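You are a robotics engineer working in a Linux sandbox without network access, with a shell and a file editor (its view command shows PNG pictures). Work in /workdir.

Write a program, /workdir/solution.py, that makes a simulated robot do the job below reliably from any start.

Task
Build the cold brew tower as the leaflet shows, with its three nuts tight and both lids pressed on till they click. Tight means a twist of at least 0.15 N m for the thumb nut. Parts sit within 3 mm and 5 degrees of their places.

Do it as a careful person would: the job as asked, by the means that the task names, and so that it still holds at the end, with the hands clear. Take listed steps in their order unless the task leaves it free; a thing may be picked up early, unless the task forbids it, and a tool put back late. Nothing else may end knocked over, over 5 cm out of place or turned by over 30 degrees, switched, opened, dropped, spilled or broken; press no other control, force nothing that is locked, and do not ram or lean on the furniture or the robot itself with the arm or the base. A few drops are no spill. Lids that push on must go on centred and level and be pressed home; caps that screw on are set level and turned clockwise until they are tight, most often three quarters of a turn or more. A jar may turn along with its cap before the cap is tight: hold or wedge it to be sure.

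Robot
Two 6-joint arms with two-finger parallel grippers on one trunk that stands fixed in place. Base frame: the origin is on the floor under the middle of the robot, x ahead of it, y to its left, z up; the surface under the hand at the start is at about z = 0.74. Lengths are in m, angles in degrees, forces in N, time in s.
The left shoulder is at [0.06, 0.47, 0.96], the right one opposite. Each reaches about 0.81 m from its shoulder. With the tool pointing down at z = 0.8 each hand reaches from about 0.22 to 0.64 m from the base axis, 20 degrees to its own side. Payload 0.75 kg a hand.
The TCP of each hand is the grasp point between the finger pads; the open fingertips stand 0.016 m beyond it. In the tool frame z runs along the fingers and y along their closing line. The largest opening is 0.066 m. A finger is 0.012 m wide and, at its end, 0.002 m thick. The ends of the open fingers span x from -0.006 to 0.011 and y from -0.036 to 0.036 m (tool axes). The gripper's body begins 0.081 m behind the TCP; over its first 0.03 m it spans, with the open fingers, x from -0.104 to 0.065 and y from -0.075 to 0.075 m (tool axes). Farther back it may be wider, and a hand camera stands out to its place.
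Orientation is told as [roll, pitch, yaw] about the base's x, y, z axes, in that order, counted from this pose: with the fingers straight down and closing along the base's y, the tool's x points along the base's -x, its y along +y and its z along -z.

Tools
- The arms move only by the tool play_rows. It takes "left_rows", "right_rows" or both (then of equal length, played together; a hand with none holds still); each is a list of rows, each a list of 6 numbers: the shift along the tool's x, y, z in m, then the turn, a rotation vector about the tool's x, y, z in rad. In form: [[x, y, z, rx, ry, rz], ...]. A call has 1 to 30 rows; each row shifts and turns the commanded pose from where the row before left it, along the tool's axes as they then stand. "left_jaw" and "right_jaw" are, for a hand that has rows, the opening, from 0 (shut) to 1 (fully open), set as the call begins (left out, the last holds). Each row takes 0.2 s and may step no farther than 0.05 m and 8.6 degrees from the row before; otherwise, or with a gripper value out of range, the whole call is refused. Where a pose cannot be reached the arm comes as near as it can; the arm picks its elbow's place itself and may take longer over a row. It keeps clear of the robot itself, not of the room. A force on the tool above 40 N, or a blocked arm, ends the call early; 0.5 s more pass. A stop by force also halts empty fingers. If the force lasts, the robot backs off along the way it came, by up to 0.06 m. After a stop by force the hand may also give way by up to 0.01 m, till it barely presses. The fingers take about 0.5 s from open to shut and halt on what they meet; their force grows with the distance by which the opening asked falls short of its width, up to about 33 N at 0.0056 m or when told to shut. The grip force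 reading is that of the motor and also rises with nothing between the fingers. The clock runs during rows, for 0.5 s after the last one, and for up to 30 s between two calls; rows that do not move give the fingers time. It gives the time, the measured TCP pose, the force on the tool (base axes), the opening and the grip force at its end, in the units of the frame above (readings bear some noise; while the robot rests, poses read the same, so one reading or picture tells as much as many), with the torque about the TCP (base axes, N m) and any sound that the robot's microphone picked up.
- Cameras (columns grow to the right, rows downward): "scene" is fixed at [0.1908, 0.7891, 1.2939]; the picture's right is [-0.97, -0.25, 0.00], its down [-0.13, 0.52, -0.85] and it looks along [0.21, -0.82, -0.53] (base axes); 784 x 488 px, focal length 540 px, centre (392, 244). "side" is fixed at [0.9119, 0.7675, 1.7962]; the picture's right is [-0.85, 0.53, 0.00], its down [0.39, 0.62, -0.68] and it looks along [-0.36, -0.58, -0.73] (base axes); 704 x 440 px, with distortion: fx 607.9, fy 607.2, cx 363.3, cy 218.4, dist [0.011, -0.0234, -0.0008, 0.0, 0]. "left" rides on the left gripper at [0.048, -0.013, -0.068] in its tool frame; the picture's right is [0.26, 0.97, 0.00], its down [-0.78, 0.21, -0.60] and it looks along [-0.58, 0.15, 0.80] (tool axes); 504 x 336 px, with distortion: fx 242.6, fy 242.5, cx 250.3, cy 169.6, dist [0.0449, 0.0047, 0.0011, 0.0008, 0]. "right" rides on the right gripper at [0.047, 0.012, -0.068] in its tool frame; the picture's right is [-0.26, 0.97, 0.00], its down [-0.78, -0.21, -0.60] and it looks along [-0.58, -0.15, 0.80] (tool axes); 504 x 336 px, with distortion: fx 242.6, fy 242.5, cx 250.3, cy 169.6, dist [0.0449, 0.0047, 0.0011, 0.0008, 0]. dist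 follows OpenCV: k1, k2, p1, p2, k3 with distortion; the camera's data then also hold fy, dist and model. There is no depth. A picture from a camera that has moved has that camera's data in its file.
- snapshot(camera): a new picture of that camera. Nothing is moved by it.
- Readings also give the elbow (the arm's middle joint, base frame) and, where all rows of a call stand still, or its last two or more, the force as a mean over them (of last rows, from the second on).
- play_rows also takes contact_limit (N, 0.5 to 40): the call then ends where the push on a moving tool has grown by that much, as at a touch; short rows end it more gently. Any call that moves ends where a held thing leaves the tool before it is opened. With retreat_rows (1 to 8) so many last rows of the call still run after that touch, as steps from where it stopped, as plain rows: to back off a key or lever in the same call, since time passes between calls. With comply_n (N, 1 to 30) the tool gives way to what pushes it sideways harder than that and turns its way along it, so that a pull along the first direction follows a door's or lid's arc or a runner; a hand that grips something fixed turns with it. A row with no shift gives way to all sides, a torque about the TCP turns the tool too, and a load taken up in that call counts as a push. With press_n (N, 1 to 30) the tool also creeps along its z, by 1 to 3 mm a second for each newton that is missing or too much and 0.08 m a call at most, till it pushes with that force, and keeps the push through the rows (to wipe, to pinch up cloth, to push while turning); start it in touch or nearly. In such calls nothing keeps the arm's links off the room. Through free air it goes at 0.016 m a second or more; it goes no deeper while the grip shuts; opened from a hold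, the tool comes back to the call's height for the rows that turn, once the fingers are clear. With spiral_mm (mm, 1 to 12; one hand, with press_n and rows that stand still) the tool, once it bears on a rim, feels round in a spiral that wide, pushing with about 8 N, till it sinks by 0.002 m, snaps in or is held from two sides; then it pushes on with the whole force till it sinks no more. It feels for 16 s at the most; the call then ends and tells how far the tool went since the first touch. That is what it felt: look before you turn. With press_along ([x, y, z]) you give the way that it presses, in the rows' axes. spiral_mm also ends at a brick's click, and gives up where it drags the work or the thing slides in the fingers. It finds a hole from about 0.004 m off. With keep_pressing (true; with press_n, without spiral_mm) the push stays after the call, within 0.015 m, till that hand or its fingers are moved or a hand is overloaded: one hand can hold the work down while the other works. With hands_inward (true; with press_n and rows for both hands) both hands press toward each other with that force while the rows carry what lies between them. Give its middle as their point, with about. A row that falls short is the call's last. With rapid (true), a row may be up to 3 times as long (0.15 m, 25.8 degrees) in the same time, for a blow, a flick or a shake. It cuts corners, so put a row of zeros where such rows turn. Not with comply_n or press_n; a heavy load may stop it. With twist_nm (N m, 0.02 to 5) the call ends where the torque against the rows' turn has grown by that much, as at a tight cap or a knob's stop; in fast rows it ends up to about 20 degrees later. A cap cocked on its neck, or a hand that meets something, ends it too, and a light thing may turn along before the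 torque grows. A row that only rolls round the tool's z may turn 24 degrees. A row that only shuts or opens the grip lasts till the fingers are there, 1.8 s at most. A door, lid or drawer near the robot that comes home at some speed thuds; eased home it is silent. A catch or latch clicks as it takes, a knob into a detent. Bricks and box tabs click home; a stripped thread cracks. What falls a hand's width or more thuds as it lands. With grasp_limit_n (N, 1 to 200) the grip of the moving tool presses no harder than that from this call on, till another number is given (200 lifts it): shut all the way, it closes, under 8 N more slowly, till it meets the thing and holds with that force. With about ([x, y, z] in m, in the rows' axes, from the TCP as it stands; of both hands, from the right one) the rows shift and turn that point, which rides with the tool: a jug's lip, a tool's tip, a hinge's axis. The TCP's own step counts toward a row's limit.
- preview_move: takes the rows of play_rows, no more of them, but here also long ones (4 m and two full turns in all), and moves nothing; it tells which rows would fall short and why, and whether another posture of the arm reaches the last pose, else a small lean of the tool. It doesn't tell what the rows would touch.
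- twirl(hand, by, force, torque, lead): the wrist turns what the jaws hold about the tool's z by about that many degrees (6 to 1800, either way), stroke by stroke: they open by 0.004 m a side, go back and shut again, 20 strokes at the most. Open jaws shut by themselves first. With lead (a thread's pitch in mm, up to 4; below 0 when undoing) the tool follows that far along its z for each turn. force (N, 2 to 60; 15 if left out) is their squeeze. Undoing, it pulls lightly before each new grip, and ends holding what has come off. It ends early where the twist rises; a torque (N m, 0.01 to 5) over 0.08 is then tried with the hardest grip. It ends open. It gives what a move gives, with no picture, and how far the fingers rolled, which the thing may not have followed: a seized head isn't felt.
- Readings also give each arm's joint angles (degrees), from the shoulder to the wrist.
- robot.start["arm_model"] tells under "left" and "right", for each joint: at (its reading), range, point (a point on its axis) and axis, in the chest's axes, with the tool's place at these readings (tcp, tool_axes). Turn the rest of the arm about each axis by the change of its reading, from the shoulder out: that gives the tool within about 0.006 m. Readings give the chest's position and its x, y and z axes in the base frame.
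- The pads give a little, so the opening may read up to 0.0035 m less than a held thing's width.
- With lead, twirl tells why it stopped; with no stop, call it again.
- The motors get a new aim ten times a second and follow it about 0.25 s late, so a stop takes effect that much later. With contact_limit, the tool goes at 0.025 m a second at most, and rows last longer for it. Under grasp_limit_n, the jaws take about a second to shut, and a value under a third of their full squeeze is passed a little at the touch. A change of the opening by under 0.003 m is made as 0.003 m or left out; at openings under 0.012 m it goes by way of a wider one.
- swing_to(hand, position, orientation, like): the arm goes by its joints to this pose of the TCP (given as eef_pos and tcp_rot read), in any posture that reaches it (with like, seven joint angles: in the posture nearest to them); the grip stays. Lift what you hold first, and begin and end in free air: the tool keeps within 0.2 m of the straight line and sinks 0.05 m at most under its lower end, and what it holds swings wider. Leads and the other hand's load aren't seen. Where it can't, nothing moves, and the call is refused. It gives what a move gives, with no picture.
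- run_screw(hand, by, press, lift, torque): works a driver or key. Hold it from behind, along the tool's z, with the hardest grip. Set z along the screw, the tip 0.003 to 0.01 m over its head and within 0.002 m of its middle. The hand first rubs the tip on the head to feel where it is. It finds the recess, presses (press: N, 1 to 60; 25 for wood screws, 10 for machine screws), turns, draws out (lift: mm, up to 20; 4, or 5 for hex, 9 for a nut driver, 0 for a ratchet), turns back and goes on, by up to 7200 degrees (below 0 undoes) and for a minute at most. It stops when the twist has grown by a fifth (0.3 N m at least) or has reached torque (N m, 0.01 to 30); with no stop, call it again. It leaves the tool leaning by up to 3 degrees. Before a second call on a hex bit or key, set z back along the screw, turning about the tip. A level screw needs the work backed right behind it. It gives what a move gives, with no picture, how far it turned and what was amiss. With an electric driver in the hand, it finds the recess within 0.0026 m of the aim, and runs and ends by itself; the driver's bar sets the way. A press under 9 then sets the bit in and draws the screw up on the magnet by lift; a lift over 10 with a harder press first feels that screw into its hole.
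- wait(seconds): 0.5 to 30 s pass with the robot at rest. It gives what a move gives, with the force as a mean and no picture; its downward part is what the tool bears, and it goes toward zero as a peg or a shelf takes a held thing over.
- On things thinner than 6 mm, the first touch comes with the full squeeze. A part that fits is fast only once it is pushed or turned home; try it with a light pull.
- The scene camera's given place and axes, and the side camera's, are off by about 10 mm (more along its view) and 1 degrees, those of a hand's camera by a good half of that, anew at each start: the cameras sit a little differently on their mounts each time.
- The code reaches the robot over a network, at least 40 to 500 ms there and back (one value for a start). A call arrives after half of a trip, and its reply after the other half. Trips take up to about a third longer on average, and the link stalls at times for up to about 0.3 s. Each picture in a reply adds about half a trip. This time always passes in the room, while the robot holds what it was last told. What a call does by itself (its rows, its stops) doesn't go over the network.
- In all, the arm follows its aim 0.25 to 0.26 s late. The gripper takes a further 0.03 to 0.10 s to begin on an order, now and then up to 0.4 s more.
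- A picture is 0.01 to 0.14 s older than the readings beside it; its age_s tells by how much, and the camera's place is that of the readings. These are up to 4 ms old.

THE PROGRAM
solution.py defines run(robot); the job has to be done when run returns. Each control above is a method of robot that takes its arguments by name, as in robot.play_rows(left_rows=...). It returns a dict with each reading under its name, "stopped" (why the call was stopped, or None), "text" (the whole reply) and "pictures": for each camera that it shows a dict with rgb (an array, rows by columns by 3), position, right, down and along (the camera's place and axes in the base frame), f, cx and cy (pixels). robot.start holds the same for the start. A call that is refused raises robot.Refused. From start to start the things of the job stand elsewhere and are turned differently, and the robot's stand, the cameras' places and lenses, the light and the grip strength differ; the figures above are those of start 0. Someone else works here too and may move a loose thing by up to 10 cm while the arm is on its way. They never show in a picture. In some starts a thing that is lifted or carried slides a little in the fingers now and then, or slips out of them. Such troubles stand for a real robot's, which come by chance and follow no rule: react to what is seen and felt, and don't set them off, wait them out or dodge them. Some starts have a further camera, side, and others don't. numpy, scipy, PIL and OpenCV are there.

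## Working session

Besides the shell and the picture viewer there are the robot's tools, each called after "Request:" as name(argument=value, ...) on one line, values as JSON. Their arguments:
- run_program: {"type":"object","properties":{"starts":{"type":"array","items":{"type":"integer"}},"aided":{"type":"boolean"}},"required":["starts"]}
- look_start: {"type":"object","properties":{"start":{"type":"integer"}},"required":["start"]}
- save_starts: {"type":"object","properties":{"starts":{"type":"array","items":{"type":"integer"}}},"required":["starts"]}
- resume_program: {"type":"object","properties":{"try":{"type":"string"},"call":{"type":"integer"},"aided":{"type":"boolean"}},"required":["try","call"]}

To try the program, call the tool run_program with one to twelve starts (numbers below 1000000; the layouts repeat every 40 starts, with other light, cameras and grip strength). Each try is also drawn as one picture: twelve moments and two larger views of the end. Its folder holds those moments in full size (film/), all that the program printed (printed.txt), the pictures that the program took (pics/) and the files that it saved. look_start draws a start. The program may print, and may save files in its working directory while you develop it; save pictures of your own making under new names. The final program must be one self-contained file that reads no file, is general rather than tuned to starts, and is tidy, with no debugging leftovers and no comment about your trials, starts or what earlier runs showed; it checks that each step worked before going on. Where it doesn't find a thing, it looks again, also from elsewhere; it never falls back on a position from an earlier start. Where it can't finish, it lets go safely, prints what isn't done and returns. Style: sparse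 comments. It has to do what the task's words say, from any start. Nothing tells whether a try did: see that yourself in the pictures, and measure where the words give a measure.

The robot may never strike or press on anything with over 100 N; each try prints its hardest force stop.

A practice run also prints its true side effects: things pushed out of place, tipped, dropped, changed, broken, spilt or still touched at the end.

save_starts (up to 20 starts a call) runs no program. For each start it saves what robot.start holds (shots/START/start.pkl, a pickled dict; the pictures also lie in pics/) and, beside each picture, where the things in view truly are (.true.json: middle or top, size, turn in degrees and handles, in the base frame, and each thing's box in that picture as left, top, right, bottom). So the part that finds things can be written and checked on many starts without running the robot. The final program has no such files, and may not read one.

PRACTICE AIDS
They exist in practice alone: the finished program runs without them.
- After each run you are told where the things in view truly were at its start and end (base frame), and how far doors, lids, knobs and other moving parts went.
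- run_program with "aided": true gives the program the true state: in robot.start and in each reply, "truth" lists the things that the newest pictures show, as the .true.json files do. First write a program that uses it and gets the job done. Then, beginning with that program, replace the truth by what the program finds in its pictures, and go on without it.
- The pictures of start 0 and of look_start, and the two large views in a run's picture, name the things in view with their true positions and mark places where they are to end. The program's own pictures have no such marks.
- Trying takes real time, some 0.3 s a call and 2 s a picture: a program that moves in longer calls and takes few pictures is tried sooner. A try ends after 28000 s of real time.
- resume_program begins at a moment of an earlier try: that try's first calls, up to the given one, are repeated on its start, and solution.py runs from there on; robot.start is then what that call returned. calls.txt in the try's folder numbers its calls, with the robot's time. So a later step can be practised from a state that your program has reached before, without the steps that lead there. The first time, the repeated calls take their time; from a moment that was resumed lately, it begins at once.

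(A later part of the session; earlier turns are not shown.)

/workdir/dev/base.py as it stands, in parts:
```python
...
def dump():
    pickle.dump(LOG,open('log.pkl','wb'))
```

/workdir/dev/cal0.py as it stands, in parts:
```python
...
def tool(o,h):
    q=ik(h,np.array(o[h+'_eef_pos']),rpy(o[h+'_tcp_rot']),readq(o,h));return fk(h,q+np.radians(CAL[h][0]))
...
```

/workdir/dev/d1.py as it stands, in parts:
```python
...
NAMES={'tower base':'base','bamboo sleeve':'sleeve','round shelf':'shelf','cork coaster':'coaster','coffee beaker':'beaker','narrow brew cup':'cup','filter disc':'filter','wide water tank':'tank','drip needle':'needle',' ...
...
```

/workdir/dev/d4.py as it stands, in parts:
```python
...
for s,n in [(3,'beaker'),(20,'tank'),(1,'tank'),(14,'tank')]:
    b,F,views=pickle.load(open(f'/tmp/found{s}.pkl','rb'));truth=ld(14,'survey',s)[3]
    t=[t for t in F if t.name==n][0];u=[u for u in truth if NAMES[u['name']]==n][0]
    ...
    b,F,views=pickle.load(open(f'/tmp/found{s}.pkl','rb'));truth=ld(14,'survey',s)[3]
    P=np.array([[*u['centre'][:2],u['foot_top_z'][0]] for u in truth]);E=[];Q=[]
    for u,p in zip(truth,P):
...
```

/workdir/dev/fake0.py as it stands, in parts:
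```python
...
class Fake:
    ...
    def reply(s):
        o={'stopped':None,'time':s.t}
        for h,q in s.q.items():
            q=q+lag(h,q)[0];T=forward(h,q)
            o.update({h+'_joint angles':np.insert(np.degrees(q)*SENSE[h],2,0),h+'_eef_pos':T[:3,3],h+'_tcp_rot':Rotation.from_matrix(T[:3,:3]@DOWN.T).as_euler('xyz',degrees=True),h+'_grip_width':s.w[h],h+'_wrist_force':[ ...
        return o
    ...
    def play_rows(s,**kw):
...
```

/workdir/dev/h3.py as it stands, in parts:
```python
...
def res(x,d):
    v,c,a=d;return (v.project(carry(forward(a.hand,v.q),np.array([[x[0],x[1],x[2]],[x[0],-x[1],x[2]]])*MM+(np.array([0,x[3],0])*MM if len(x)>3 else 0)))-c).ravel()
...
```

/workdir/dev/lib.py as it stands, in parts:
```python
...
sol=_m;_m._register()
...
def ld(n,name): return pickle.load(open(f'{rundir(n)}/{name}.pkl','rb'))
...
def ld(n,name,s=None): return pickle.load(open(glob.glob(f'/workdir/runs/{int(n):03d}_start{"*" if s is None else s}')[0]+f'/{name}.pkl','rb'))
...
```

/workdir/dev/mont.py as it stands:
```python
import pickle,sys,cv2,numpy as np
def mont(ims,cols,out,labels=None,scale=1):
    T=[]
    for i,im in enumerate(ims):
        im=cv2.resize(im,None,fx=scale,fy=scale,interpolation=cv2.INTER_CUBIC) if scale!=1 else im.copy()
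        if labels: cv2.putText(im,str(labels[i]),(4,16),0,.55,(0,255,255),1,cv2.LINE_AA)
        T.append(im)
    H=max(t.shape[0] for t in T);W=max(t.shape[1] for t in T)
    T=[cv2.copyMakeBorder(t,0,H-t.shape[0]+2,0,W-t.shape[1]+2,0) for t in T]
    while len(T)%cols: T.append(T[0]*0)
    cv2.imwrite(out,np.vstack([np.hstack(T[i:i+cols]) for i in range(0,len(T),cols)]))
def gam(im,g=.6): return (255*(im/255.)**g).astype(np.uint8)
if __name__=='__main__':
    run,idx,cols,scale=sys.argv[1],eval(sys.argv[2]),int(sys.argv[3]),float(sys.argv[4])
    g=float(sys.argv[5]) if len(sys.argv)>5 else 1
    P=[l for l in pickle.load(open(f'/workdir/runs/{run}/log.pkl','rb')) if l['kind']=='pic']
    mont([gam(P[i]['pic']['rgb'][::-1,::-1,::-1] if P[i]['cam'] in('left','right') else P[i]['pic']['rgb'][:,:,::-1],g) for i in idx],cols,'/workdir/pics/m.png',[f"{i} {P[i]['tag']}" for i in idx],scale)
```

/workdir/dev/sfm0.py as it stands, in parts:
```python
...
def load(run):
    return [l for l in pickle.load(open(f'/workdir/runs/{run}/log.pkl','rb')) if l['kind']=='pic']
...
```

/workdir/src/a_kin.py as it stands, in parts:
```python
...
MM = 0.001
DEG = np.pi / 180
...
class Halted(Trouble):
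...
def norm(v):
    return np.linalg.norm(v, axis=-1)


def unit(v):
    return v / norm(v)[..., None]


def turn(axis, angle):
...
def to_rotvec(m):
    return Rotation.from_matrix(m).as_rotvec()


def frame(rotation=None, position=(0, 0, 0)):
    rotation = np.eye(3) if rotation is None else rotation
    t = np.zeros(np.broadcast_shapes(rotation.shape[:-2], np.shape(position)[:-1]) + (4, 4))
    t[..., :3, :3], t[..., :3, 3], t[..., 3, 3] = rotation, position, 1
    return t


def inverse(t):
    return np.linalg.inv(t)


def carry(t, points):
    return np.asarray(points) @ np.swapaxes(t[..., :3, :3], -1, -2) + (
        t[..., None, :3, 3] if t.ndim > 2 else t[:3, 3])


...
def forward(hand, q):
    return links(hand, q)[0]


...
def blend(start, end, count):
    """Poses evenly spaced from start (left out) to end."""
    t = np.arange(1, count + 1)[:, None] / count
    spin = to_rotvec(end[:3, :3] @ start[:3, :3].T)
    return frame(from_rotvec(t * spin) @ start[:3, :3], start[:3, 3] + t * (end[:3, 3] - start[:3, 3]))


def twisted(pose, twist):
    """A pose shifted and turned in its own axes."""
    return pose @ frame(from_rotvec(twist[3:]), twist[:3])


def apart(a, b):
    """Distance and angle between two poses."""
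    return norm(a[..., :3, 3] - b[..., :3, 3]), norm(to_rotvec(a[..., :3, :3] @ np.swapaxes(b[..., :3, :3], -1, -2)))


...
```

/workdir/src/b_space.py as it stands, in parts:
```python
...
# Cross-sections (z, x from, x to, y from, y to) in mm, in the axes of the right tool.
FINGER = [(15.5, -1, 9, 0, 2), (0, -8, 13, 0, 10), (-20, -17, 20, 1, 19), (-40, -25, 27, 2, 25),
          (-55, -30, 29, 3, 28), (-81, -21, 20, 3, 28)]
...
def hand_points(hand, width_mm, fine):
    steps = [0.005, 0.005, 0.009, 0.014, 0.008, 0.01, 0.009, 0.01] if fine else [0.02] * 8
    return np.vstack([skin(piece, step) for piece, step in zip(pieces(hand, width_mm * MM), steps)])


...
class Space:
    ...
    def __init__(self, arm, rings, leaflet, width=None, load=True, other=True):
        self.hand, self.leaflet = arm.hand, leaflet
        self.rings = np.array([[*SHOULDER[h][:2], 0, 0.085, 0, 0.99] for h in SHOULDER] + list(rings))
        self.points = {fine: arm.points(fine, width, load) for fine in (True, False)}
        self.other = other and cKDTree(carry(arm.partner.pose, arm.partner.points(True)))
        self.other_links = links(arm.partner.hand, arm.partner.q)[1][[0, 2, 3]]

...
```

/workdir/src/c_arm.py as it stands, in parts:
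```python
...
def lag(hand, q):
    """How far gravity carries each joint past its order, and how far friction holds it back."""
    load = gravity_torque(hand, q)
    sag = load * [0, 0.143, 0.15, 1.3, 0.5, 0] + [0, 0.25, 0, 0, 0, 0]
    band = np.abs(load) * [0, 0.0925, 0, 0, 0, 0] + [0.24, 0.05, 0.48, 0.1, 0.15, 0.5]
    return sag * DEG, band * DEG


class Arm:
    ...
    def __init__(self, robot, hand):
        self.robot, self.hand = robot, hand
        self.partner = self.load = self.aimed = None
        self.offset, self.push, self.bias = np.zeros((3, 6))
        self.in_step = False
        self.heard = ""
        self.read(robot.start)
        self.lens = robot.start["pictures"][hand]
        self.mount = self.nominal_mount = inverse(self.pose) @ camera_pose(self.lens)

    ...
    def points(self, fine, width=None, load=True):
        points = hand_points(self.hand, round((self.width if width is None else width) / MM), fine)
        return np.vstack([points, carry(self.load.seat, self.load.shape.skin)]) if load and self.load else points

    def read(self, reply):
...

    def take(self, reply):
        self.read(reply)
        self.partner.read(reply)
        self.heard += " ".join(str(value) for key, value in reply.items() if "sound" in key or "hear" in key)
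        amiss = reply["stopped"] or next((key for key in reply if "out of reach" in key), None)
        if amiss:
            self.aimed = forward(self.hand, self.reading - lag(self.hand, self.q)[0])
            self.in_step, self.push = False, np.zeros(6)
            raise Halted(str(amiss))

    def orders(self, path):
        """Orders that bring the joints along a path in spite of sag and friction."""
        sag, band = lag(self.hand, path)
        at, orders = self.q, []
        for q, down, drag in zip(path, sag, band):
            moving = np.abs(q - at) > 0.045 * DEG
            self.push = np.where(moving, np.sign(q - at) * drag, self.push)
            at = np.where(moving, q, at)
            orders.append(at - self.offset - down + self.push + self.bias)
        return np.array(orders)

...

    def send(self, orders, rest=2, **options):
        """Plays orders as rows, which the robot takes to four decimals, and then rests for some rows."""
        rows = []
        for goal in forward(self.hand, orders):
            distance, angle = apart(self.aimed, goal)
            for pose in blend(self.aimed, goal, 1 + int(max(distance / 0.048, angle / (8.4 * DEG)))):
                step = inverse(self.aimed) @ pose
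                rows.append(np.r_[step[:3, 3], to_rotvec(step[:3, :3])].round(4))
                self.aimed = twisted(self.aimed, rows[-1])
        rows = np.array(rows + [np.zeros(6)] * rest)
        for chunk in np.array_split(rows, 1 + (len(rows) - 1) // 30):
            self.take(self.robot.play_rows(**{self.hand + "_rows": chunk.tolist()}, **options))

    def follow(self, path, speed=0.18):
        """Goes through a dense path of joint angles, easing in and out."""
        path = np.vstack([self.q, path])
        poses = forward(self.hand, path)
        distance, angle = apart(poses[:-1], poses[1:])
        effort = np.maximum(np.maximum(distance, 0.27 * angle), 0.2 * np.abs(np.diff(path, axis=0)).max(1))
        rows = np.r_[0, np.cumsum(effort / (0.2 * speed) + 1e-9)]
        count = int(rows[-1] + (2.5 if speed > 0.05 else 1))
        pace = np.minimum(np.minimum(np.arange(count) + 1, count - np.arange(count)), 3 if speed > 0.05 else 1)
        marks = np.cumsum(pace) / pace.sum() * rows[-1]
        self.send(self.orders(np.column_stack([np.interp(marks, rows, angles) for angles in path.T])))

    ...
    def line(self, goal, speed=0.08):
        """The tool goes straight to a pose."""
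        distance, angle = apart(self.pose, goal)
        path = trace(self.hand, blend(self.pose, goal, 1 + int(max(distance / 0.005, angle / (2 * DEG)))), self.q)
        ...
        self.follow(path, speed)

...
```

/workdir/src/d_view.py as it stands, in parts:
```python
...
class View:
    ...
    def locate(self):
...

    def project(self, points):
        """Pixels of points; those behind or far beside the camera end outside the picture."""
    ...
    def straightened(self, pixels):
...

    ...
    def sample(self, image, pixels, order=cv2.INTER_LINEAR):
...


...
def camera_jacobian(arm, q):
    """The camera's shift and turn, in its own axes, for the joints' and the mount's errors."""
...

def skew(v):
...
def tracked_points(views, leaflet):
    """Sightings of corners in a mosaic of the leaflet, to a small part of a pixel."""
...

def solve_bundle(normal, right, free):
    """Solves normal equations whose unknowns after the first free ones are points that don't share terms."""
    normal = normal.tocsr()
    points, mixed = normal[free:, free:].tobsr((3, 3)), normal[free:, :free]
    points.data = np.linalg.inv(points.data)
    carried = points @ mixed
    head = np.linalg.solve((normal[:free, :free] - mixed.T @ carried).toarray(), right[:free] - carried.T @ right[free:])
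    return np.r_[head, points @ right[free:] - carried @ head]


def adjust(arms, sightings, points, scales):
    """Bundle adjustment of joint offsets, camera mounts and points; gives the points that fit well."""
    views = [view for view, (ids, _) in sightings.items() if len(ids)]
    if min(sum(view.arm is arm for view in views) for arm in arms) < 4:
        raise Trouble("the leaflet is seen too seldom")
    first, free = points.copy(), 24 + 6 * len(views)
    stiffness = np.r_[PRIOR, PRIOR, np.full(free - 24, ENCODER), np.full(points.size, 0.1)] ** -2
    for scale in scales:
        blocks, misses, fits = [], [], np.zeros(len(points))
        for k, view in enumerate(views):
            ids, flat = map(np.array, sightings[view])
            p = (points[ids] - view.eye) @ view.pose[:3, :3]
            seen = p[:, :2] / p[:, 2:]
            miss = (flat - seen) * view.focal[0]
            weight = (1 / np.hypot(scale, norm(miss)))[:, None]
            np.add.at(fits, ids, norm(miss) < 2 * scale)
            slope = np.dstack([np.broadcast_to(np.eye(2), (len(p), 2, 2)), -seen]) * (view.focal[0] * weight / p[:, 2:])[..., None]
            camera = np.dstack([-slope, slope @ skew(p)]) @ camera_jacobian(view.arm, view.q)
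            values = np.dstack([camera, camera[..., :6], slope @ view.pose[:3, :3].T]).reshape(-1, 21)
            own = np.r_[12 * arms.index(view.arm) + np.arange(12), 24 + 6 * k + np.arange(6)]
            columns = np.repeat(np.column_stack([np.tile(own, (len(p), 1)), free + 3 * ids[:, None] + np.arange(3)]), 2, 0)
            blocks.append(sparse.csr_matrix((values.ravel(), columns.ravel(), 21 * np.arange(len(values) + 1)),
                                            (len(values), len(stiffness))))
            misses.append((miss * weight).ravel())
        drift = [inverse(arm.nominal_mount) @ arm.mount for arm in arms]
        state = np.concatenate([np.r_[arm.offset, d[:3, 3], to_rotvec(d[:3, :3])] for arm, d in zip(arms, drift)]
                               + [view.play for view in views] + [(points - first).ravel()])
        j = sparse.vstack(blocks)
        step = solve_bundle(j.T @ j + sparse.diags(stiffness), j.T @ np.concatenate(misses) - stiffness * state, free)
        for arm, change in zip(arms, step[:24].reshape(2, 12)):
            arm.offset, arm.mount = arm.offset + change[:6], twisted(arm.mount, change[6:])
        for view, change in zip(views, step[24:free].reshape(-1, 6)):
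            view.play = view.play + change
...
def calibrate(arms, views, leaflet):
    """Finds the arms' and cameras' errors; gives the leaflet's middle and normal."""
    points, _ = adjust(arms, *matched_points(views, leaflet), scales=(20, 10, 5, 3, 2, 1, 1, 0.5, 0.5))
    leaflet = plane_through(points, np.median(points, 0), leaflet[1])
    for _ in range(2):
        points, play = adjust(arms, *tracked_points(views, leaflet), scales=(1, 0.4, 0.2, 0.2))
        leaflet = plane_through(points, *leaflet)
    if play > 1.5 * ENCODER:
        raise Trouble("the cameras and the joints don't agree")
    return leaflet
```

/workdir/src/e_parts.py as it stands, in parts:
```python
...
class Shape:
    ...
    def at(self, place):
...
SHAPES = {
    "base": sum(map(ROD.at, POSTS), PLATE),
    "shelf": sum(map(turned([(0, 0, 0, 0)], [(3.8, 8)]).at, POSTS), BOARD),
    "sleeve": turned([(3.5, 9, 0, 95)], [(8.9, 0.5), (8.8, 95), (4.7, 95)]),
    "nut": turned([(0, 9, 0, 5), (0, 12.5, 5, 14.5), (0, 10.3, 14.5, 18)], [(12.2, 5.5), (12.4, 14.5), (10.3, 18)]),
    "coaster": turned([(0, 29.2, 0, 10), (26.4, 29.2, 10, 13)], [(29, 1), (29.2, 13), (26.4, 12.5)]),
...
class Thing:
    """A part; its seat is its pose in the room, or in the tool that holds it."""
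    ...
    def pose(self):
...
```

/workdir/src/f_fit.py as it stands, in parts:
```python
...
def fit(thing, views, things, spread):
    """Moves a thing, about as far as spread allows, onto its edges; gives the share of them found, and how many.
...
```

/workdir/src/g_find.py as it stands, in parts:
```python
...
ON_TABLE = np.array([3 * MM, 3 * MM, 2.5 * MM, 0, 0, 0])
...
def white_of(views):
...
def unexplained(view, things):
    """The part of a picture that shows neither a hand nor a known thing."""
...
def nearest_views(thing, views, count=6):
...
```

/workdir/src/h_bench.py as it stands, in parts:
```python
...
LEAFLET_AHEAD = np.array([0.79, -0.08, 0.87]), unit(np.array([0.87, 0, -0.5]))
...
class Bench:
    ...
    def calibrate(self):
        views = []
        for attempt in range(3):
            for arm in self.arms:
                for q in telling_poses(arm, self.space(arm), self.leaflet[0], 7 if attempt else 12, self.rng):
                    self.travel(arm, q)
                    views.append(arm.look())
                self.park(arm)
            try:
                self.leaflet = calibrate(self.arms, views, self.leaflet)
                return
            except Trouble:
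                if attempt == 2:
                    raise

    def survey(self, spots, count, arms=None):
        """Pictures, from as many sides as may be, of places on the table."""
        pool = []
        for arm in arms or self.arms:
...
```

```bash
cd /workdir; cat >> dev/h3.py <<'E'
r=least_squares(lambda x:np.concatenate([res([*x,15.8],d) for d in D]),[9,34.]);print(r.x,r.fun.std())
E
(cd dev; python3 h3.py | tail -1)
python3 - <<'E'
p='/workdir/src/d_view.py';s=open(p).read()
s=s.replace('''def solve_bundle(''','''def fingertips(views):
    """The corners of the open fingers in the tool, and their straightened pixels."""
    grey = np.percentile([view.rgb.mean(2) for view in views], 85, axis=0).astype(np.float32)
    view, tips, pixels = views[0], [], []
    for side in (1, -1):
        tips.append(np.array([8.1, side * (view.arm.width / MM / 2 + 0.35), 15.8]) * MM)
        corner, *edges = view.project(carry(forward(view.arm.hand, view.q), tips[-1] + np.array(
            [[0, 0, 0], [-10, 0, 0], [3, 5 * side, -12]]) * MM))
        around = corner + np.dstack(np.meshgrid(*[np.arange(-20, 20, 0.2)] * 2))
        patch = view.sample(grey, around, cv2.INTER_CUBIC)
        dark = around[patch < np.percentile(patch, [3, 60]).mean()]
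        pixels.append(dark[np.argsort(dark @ unit(edges - corner).sum(0))[:12]].mean(0))
    return np.array(tips), view.straightened(pixels)


def reprojection(p, flat, focal, scale):
    """For points in a camera's axes: the misses in pixels, and misses and slopes weighted against outliers."""
    seen = p[:, :2] / p[:, 2:]
    miss = (flat - seen) * focal
    weight = (1 / np.hypot(scale, norm(miss)))[:, None]
    slope = np.dstack([np.broadcast_to(np.eye(2), (len(p), 2, 2)), -seen]) * (focal * weight / p[:, 2:])[..., None]
    return norm(miss), (miss * weight).ravel(), slope, np.dstack([-slope, slope @ skew(p)])


def solve_bundle(''')
old=s[s.index("            p = (points[ids] - view.eye) @ view.pose[:3, :3]\n"):s.index("            values = np.dstack([camera")]
s=s.replace(old,'''            off, miss, slope, camera = reprojection((points[ids] - view.eye) @ view.pose[:3, :3], flat, view.focal[0], scale)
            np.add.at(fits, ids, off < 2 * scale)
            camera = camera @ camera_jacobian(view.arm, view.q)
''')
s=s.replace("np.tile(own, (len(p), 1))","np.tile(own, (len(ids), 1))")
s=s.replace('''            misses.append((miss * weight).ravel())
''','''            misses.append(miss)
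        for k, (corners, flat) in enumerate(tips):
            _, miss, _, camera = reprojection(carry(inverse(arms[k].mount), corners), flat, views[0].focal[0], 0.4)
            blocks.append(sparse.csr_matrix(np.pad(camera.reshape(-1, 6), ((0, 0), (12 * k + 6, len(stiffness) - 12 * k - 12)))))
            misses.append(miss)
''')
s=s.replace("def adjust(arms, sightings, points, scales):","def adjust(arms, sightings, points, scales, tips=()):")
s=s.replace('''    for _ in range(2):
        points, play = adjust(arms, *tracked_points(views, leaflet), scales=(1, 0.4, 0.2, 0.2))''','''    tips = [fingertips([view for view in views if view.arm is arm]) for arm in arms]
    for _ in range(2):
        points, play = adjust(arms, *tracked_points(views, leaflet), (1, 0.4, 0.2, 0.2, 0.2), tips)''')
open(p,'w').write(s)
p='/workdir/src/b_space.py';s=open(p).read()
s=s.replace("FINGER = [(15.5, -1, 9, 0, 2)","FINGER = [(16, -2, 8.5, 0, 2)")
open(p,'w').write(s)
E
cat > dev/h4.py <<'E'
from lib import *
from d1 import NAMES
for s in map(int,sys.argv[1:]):
    b,cal,views,truth=ld(14,'survey',s);F=pickle.load(open(f'/tmp/found{s}.pkl','rb'))[1]
    old=[a.mount.copy() for a in b.arms]
    for a in b.arms: a.offset=np.zeros(6);a.mount=a.nominal_mount;a.white=white_of([v for v in cal if v.arm is a])
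    for v in cal: v.play=np.zeros(6);v.locate()
    b.leaflet=calibrate(b.arms,cal,LEAFLET_AHEAD)
    for v in views: v.locate()
    tipres=[]
    for a in b.arms:
        c,f=fingertips([v for v in cal if v.arm is a]);tipres+=list(reprojection(carry(inverse(a.mount),c),f,242.6,1)[0])
    E=[];Q=[];sh=[]
    for u in truth:
        p=np.array([*u['centre'][:2],u['foot_top_z'][0]]);n=NAMES[u['name']]
        if SHAPES[n].glass: continue
        t=Thing(n,frame(turn(2,(u['yaw']+90)*DEG),p));x=fit(t,nearest_views(t,views),[],ON_TABLE*1.5)[0]
        if x>.55: E.append(t.place-p);Q.append(p);sh.append(x)
    E,Q=np.array(E),np.array(Q);A=np.column_stack([np.ones(len(Q)),Q[:,:2]-[.45,0]]);c=np.linalg.lstsq(A,E,rcond=None)[0]
    print(s,'shift',c[0]*1000,'yaw',np.degrees(c[1,1]-c[2,0]).round(2)/2,'tilt',np.degrees(c[1:,2]),'res',(E-A@c).std(0)*1000,'tips',np.array(tipres),'play',np.degrees(np.std([v.play for v in cal])).round(3),np.mean(sh).round(3))
    b.things=[];pickle.dump((b,cal,views,truth),open(f'/workdir/dev/survey{s}.pkl','wb'))
E
cd dev; (python3 h4.py 1 3 5 7 11 > /tmp/o1 2>&1 & python3 h4.py 14 17 20 26 31 > /tmp/o2 2>&1; wait); cat /tmp/o1 /tmp/o2
```

```text
[ 8.01 33.42] 2.7620344379983557
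1 shift [-2.1   2.52 -3.37] yaw 0.425 tilt [-0.08  0.09] res [0.37 0.27 0.48] tips [2.34 4.24 3.51 0.84] play 0.021 0.802
3 shift [3.72 3.16 1.41] yaw 0.405 tilt [ 0.22 -0.1 ] res [0.32 0.24 0.6 ] tips [4.22 3.82 3.37 3.  ] play 0.015 0.797
5 shift [-4.24  1.6  -2.41] yaw 0.26 tilt [-0.34  0.24] res [0.23 0.24 0.36] tips [1.78 2.75 4.59 3.81] play 0.027 0.776
7 shift [-3.71  1.37  0.17] yaw 0.175 tilt [ 0.12 -0.05] res [0.19 0.35 0.6 ] tips [2.77 4.29 3.44 1.9 ] play 0.012 0.837
11 shift [-3.06  2.43  0.61] yaw 0.33 tilt [ 0.13 -0.04] res [0.29 0.14 0.48] tips [6.79 4.92 3.98 1.93] play 0.017 0.83
14 shift [-1.3  -1.34  4.12] yaw -0.13 tilt [0.4  0.09] res [0.19 0.16 0.63] tips [3.68 3.59 1.19 2.03] play 0.018 0.833
17 shift [ 0.09 -2.25 -0.22] yaw 0.035 tilt [0.14 0.08] res [0.36 0.49 0.61] tips [2.03 5.57 2.19 4.57] play 0.027 0.735
20 shift [ 0.2  -7.84 -2.45] yaw -0.785 tilt [-0.02  0.02] res [0.47 0.25 0.46] tips [3.74 4.71 4.73 3.64] play 0.022 0.809
26 shift [-2.21  1.7   0.83] yaw 0.42 tilt [0.13 0.04] res [0.35 0.43 0.52] tips [2.57 3.47 3.82 0.45] play 0.016 0.828
31 shift [ 0.54  2.83 -2.45] yaw 0.525 tilt [0.05 0.12] res [0.55 0.52 0.5 ] tips [6.84 5.21 1.4  5.26] play 0.024 0.802
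```

```bash
cd /workdir; cp src/d_view.py /tmp/d_view.bak; python3 - <<'E'
p='/workdir/src/d_view.py';s=open(p).read()
s=s.replace('''flat, views[0].focal[0], 0.4)
''','''flat, views[0].focal[0], 20.)
            miss, camera = miss * 50, camera * 50
''')
open(p,'w').write(s)
E
cd dev; sed -i 's#/workdir/dev/survey{s}#/tmp/survey{s}#' h4.py; (python3 h4.py 1 3 5 > /tmp/o1 2>&1 & python3 h4.py 11 20 31 > /tmp/o2 2>&1; wait); cat /tmp/o1 /tmp/o2
```

```text
1 shift [-2.23  2.35 -2.39] yaw 0.43 tilt [-0.09  0.11] res [0.34 0.28 0.61] tips [0.97 1.04 0.95 0.81] play 0.023 0.797
3 shift [4.1  3.93 0.86] yaw 0.435 tilt [ 0.17 -0.08] res [0.41 0.37 0.56] tips [1.31 0.71 0.99 1.42] play 0.023 0.806
5 shift [-4.33  1.77 -1.97] yaw 0.31 tilt [-0.34  0.25] res [0.21 0.25 0.44] tips [0.68 1.28 1.96 1.89] play 0.03 0.772
11 shift [-3.04  2.59 -0.17] yaw 0.35 tilt [ 0.04 -0.06] res [0.46 0.31 0.38] tips [1.76 1.9  1.32 0.95] play 0.026 0.823
20 shift [ 0.17 -7.16 -1.97] yaw -0.79 tilt [-0.08  0.06] res [0.45 0.28 0.48] tips [1.11 1.56 1.28 1.54] play 0.029 0.81
31 shift [ 1.12  2.07 -2.73] yaw 0.47 tilt [-0.09  0.09] res [0.56 0.47 0.48] tips [3.67 1.33 0.58 2.13] play 0.034 0.799
```

```bash
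cd /workdir; python3 - <<'E'
s=open('/tmp/d_view.bak').read()
a=s.index("        for k, (corners, flat) in enumerate(tips):");b=s.index("        drift = [inverse")
s=s[:a]+s[b:]
s=s.replace("def adjust(arms, sightings, points, scales, tips=()):","def adjust(arms, sightings, points, scales):")
s=s.replace('''    tips = [fingertips([view for view in views if view.arm is arm]) for arm in arms]
''','').replace("(1, 0.4, 0.2, 0.2, 0.2), tips)","scales=(1, 0.4, 0.2, 0.2))")
open('/workdir/src/d_view.py','w').write(s)
E
cd dev; cat > h5.py <<'E'
from lib import *
for s in map(int,sys.argv[1:]):
  for k in (.994,.997,1,1.003,1.006):
    b,cal,views,truth=ld(14,'survey',s)
    S,P=tracked_points(cal,b.leaflet)
    S={v:(i,f/k) for v,(i,f) in S.items()}
    R=[];r0=sol.reprojection
    def spy(*a):
        o=r0(*a);R.append(o[0]);return o
    sol.reprojection=spy
    _,play=adjust(b.arms,S,P,(2,1,.4,.2,.2,.2));sol.reprojection=r0
    R=R[-len(S):];V=list(S)
    print(s,k,[(round(float(np.median(np.concatenate([r for r,v in zip(R,V) if v.arm is a]))),4),round(float(np.degrees(np.std([v.play for v in V if v.arm is a]))),4)) for a in b.arms])
E
(python3 h5.py 1 5 > /tmp/o1 2>&1 & python3 h5.py 20 31 > /tmp/o2 2>&1; wait); cat /tmp/o1 /tmp/o2
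```

```text
1 0.994 [(0.0642, 0.0267), (0.0713, 0.0219)]
1 0.997 [(0.0598, 0.0254), (0.0656, 0.0195)]
1 1 [(0.0574, 0.0242), (0.0618, 0.0175)]
1 1.003 [(0.0599, 0.0236), (0.0623, 0.0162)]
1 1.006 [(0.064, 0.0235), (0.0635, 0.0158)]
5 0.994 [(0.0674, 0.0338), (0.0804, 0.0198)]
5 0.997 [(0.0637, 0.033), (0.0751, 0.0193)]
5 1 [(0.0627, 0.0324), (0.0708, 0.0194)]
5 1.003 [(0.0647, 0.0318), (0.0704, 0.0202)]
5 1.006 [(0.0692, 0.0315), (0.0716, 0.0215)]
20 0.994 [(0.0631, 0.0313), (0.0681, 0.0203)]
20 0.997 [(0.0595, 0.0295), (0.0644, 0.0172)]
20 1 [(0.0565, 0.0281), (0.0622, 0.0153)]
20 1.003 [(0.0574, 0.0275), (0.0624, 0.0151)]
20 1.006 [(0.0621, 0.0279), (0.0639, 0.0168)]
31 0.994 [(0.0599, 0.0207), (0.0876, 0.0268)]
31 0.997 [(0.0555, 0.0205), (0.0849, 0.0262)]
31 1 [(0.0557, 0.0216), (0.0826, 0.0261)]
31 1.003 [(0.0581, 0.0236), (0.0832, 0.0265)]
31 1.006 [(0.0631, 0.0263), (0.0841, 0.0276)]
```

```bash
cd /workdir; python3 - <<'E'
import json,glob,numpy as np
R=[]
for s in range(40):
    T={}
    for f in glob.glob(f'shots/{s}/pics/*.true.json'):
        j=json.load(open(f));j=j if isinstance(j,list) else j.get('things',j)
        for t in j: T[(t['name'],tuple(t['centre']))]=t
    g=lambda n:np.array([k[1] for k in T if k[0]==n])
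    sh=g('round shelf');b=g('tower base')[0]
    R.append((sh[:,1].min(),sh[:,0].min(),sh[:,0].max(),b[0],b[1],s,sh[:,1].max()))
for r in sorted(R): print(f'{r[5]}:sy{r[0]:.2f}/{r[6]:.2f} sx{r[1]:.2f} b({r[3]:.2f},{r[4]:.2f})',end='  ')
E
cd dev; cat > m1.py <<'E'
from lib import *
ims=[]
for s in (1,3,5,7,11,14,17,20,26,31):
    b,cal,views,truth=pickle.load(open(f'survey{s}.pkl','rb'))
    X,Y=np.meshgrid(np.arange(.7,.15,-.002),np.arange(.35,-.35,-.002),indexing='ij');G=np.dstack([X,Y,0*X+.742])
    L=[]
    for v in views:
        px=v.project(G);m=v.sample(unexplained(v,[]),px)>.9;im=v.sample(v.rgb,px)/v.arm.white
        L.append(np.where(m[...,None],im,np.nan))
    im=gam(np.clip(np.nan_to_num(np.nanmedian(L,0))*255,0,255).astype(np.uint8)[...,::-1].copy(),.7)
    for x in (.3,.4): cv2.line(im,(0,int((.7-x)*500)),(400,int((.7-x)*500)),(0,255,255))
    cv2.line(im,(175,0),(175,400),(0,255,255));ims.append(im)
mont(ims,5,'../pics/m.png',[1,3,5,7,11,14,17,20,26,31])
E
python3 m1.py 2>/dev/null
```

```text
14:sy0.05/0.20 sx0.36 b(0.39,-0.17)  36:sy0.05/0.20 sx0.41 b(0.44,-0.17)  10:sy0.09/0.25 sx0.34 b(0.43,-0.12)  5:sy0.10/0.25 sx0.36 b(0.48,-0.13)  11:sy0.10/0.26 sx0.39 b(0.45,-0.14)  26:sy0.10/0.26 sx0.39 b(0.47,-0.12)  13:sy0.11/0.27 sx0.40 b(0.48,-0.12)  37:sy0.11/0.27 sx0.36 b(0.41,-0.14)  3:sy0.12/0.28 sx0.36 b(0.47,-0.14)  38:sy0.15/0.30 sx0.41 b(0.47,-0.08)  15:sy0.15/0.31 sx0.40 b(0.51,-0.05)  22:sy0.16/0.31 sx0.34 b(0.48,-0.07)  18:sy0.16/0.32 sx0.40 b(0.56,-0.07)  0:sy0.16/0.32 sx0.34 b(0.48,-0.04)  21:sy0.17/0.32 sx0.34 b(0.45,-0.08)  16:sy0.17/0.33 sx0.34 b(0.42,-0.06)  28:sy0.18/0.34 sx0.34 b(0.47,-0.06)  35:sy0.19/0.34 sx0.35 b(0.50,-0.03)  39:sy0.20/0.35 sx0.41 b(0.42,-0.04)  30:sy0.20/0.35 sx0.41 b(0.48,-0.01)  9:sy0.20/0.35 sx0.41 b(0.50,-0.02)  7:sy0.20/0.35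 sx0.40 b(0.50,-0.03)  27:sy0.20/0.36 sx0.34 b(0.43,-0.02)  12:sy0.20/0.36 sx0.36 b(0.50,-0.02)  29:sy0.20/0.36 sx0.34 b(0.49,0.01)  32:sy0.20/0.36 sx0.34 b(0.51,-0.03)  20:sy0.21/0.37 sx0.39 b(0.57,0.00)  2:sy0.22/0.38 sx0.39 b(0.54,0.01)  17:sy0.22/0.38 sx0.40 b(0.44,-0.03)  23:sy0.23/0.39 sx0.36 b(0.42,-0.01)  25:sy0.25/0.40 sx0.41 b(0.51,0.03)  6:sy0.25/0.41 sx0.34 b(0.50,0.02)  31:sy0.25/0.41 sx0.34 b(0.44,0.03)  4:sy0.25/0.41 sx0.35 b(0.48,0.04)  34:sy0.26/0.41 sx0.39 b(0.56,0.03)  24:sy0.27/0.42 sx0.35 b(0.48,0.03)  1:sy0.27/0.42 sx0.35 b(0.39,0.06)  33:sy0.28/0.43 sx0.34 b(0.51,-0.02)  19:sy0.28/0.44 sx0.34 b(0.39,0.06)  8:sy0.31/0.47 sx0.41 b(0.54,0.13)  
```

View /workdir/pics/m.png

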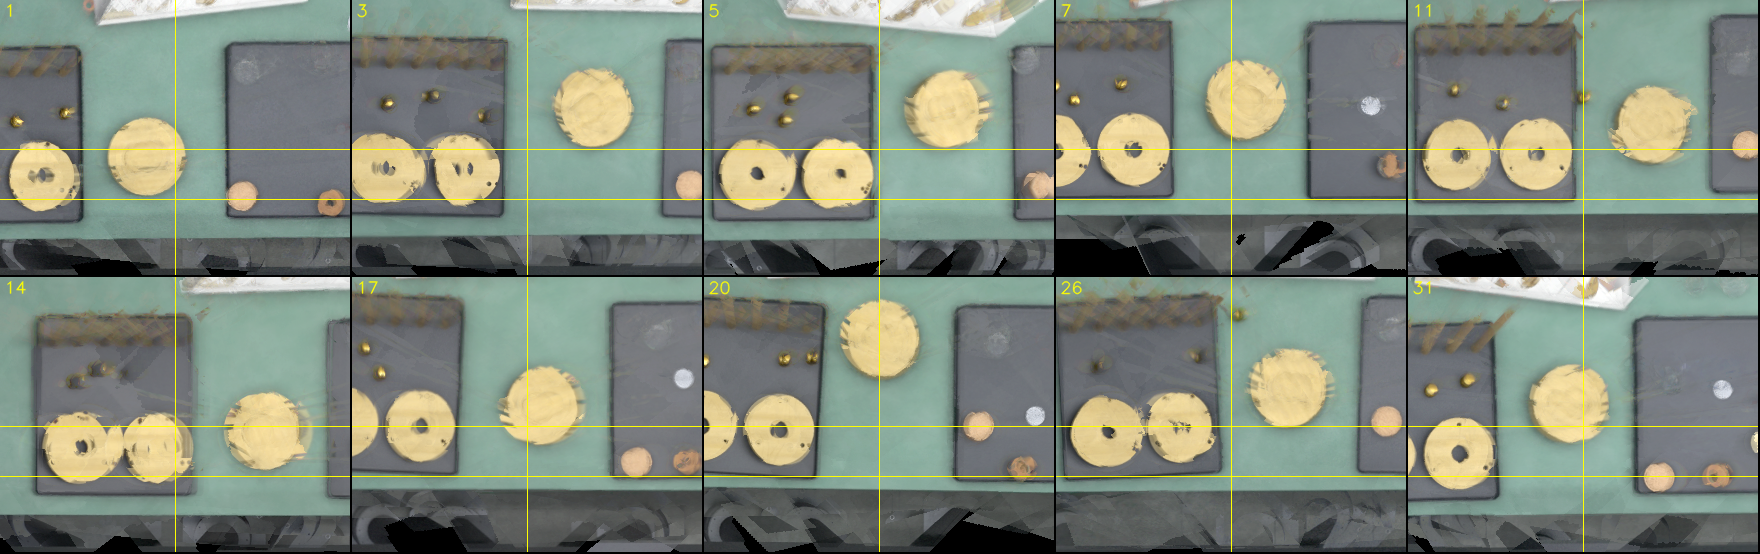

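```bash
cd /workdir; python3 - <<'E'
p='/workdir/src/d_view.py';s=open(p).read()
a=s.index("def fingertips(views):");b=s.index("def reprojection(")
s=s[:a]+s[b:]
s+='''

def finger_offset(views):
    """How far the open fingertips, as their own camera sees them, lie off their places in the tool."""
    grey = np.percentile([view.rgb.mean(2) for view in views], 85, axis=0).astype(np.float32)
    view, arm, tips, pixels = views[0], views[0].arm, [], []
    for side in (1, -1):
        tips.append(np.array([8, side * (arm.width / MM / 2 + 0.4), 15.8]) * MM)
        corner, *edges = view.project(carry(forward(arm.hand, view.q), tips[-1] + np.array(
            [[0, 0, 0], [-10, 0, 0], [3, 5 * side, -12]]) * MM))
        around = corner + np.dstack(np.meshgrid(*[np.arange(-20, 20, 0.2)] * 2))
        patch = view.sample(grey, around, cv2.INTER_CUBIC)
        dark = around[patch <= np.percentile(patch, [3, 60]).mean()]
        pixels.append(dark[np.argsort(dark @ unit(edges - corner).sum(0))[:12]].mean(0))
    _, miss, slope, _ = reprojection(carry(inverse(arm.mount), tips), view.straightened(pixels), view.focal[0], 100)
    offset = arm.mount[:3, :3] @ np.linalg.lstsq(slope.reshape(-1, 3), miss, rcond=None)[0]
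    return offset if norm(offset) < 5 * MM else np.zeros(3)
'''
open(p,'w').write(s)

p='/workdir/src/c_arm.py';s=open(p).read()
s=s.replace('''        self.in_step = False
        self.heard = ""
''','''        self.fingers, self.white = np.zeros(3), np.ones(3)
        self.in_step, self.ahead = False, []
        self.heard = ""
''')
s=s.replace('''        points = hand_points(self.hand, round((self.width if width is None else width) / MM), fine)
''','''        points = hand_points(self.hand, round((self.width if width is None else width) / MM), fine) + self.fingers
''')
a=s.index("    def take(self, reply):");b=s.index("    def orders(self")
s=s[:a]+'''    def take(self, reply, both=False):
        self.read(reply)
        self.partner.read(reply)
        self.heard += " ".join(str(value) for key, value in reply.items() if "sound" in key or "hear" in key)
        amiss = reply["stopped"] or next((key for key in reply if "out of reach" in key), None)
        if amiss:
            for arm in (self, self.partner)[:1 + both]:
                arm.aimed = forward(arm.hand, arm.reading - lag(arm.hand, arm.q)[0])
                arm.in_step, arm.push = False, np.zeros(6)
            raise Halted(str(amiss))

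'''+s[b:]
a=s.index("    def send(self");b=s.index("    def follow(self")
s=s[:a]+'''    def rows(self, orders):
        """Orders as rows, which the robot takes to four decimals."""
        rows = []
        for goal in forward(self.hand, orders):
            distance, angle = apart(self.aimed, goal)
            for pose in blend(self.aimed, goal, 1 + int(max(distance / 0.048, angle / (8.4 * DEG)))):
                step = inverse(self.aimed) @ pose
                rows.append(np.r_[step[:3, 3], to_rotvec(step[:3, :3])].round(4))
                self.aimed = twisted(self.aimed, rows[-1])
        return np.array(rows)

    def send(self, orders, partners=None, rest=2, **options):
        """Plays orders, perhaps with the other arm's, and then rests for some rows."""
        rows = {arm.hand + "_rows": arm.rows(own) for arm, own in ((self, orders), (self.partner, partners)) if own is not None}
        count = max(map(len, rows.values())) + rest
        for part in np.array_split(np.arange(count), 1 + (count - 1) // 30):
            chunks = {key: np.pad(own, ((0, count), (0, 0)))[part].tolist() for key, own in rows.items()}
            self.take(self.robot.play_rows(**chunks, **options), len(rows) > 1)

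'''+s[b:]
open(p,'w').write(s)

p='/workdir/src/b_space.py';s=open(p).read()
s=s.replace('''        self.other = other and cKDTree(carry(arm.partner.pose, arm.partner.points(True)))
''','''        poses = np.array([arm.partner.pose, *arm.partner.ahead])
        self.other = other and cKDTree(carry(poses, arm.partner.points(True)).reshape(-1, 3))
''')
open(p,'w').write(s)

p='/workdir/src/h_bench.py';s=open(p).read()
s=s.replace('''                self.leaflet = calibrate(self.arms, views, self.leaflet)
                return
            except Trouble:
                if attempt == 2:
                    raise
''','''                self.leaflet = calibrate(self.arms, views, self.leaflet)
                break
            except Trouble:
                if attempt == 2:
                    raise
        for arm in self.arms:
            own = [view for view in views if view.arm is arm]
            arm.white, arm.fingers = white_of(own), finger_offset(own)
''')
open(p,'w').write(s)
E
cat > dev/h6.py <<'E'
from lib import *
for s in (1,3,5,7,11,14,17,20,26,31):
    b,cal,views,truth=ld(14,'survey',s)
    print(s,[finger_offset([v for v in cal if v.arm is a])*1000 for a in b.arms])
E
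cd dev; python3 h6.py; rm -f survey*.pkl
```

```text
1 [array([0.51, 0.84, 1.57]), array([ 0.42, -0.53,  1.21])]
3 [array([-1.4 , -0.94,  0.76]), array([-1.06,  0.01, -0.22])]
5 [array([-0.29,  0.97,  0.37]), array([1.39, 0.27, 0.61])]
7 [array([-0.4 , -1.05, -0.74]), array([-0.78,  0.43, -0.52])]
11 [array([-1.01,  0.97, -1.22]), array([ 0.11,  1.17, -0.62])]
14 [array([ 1.82, -0.03, -1.41]), array([ 0.41, -0.59, -0.35])]
17 [array([ 0.89, -1.13, -0.14]), array([ 0.14, -0.67, -2.3 ])]
20 [array([ 0.95, -0.78,  1.65]), array([ 0.1 , -1.51,  0.27])]
26 [array([0.04, 1.32, 0.32]), array([ 1.13,  0.34, -0.32])]
31 [array([-0.97, -1.61,  0.66]), array([-1.86,  0.84,  2.38])]
```

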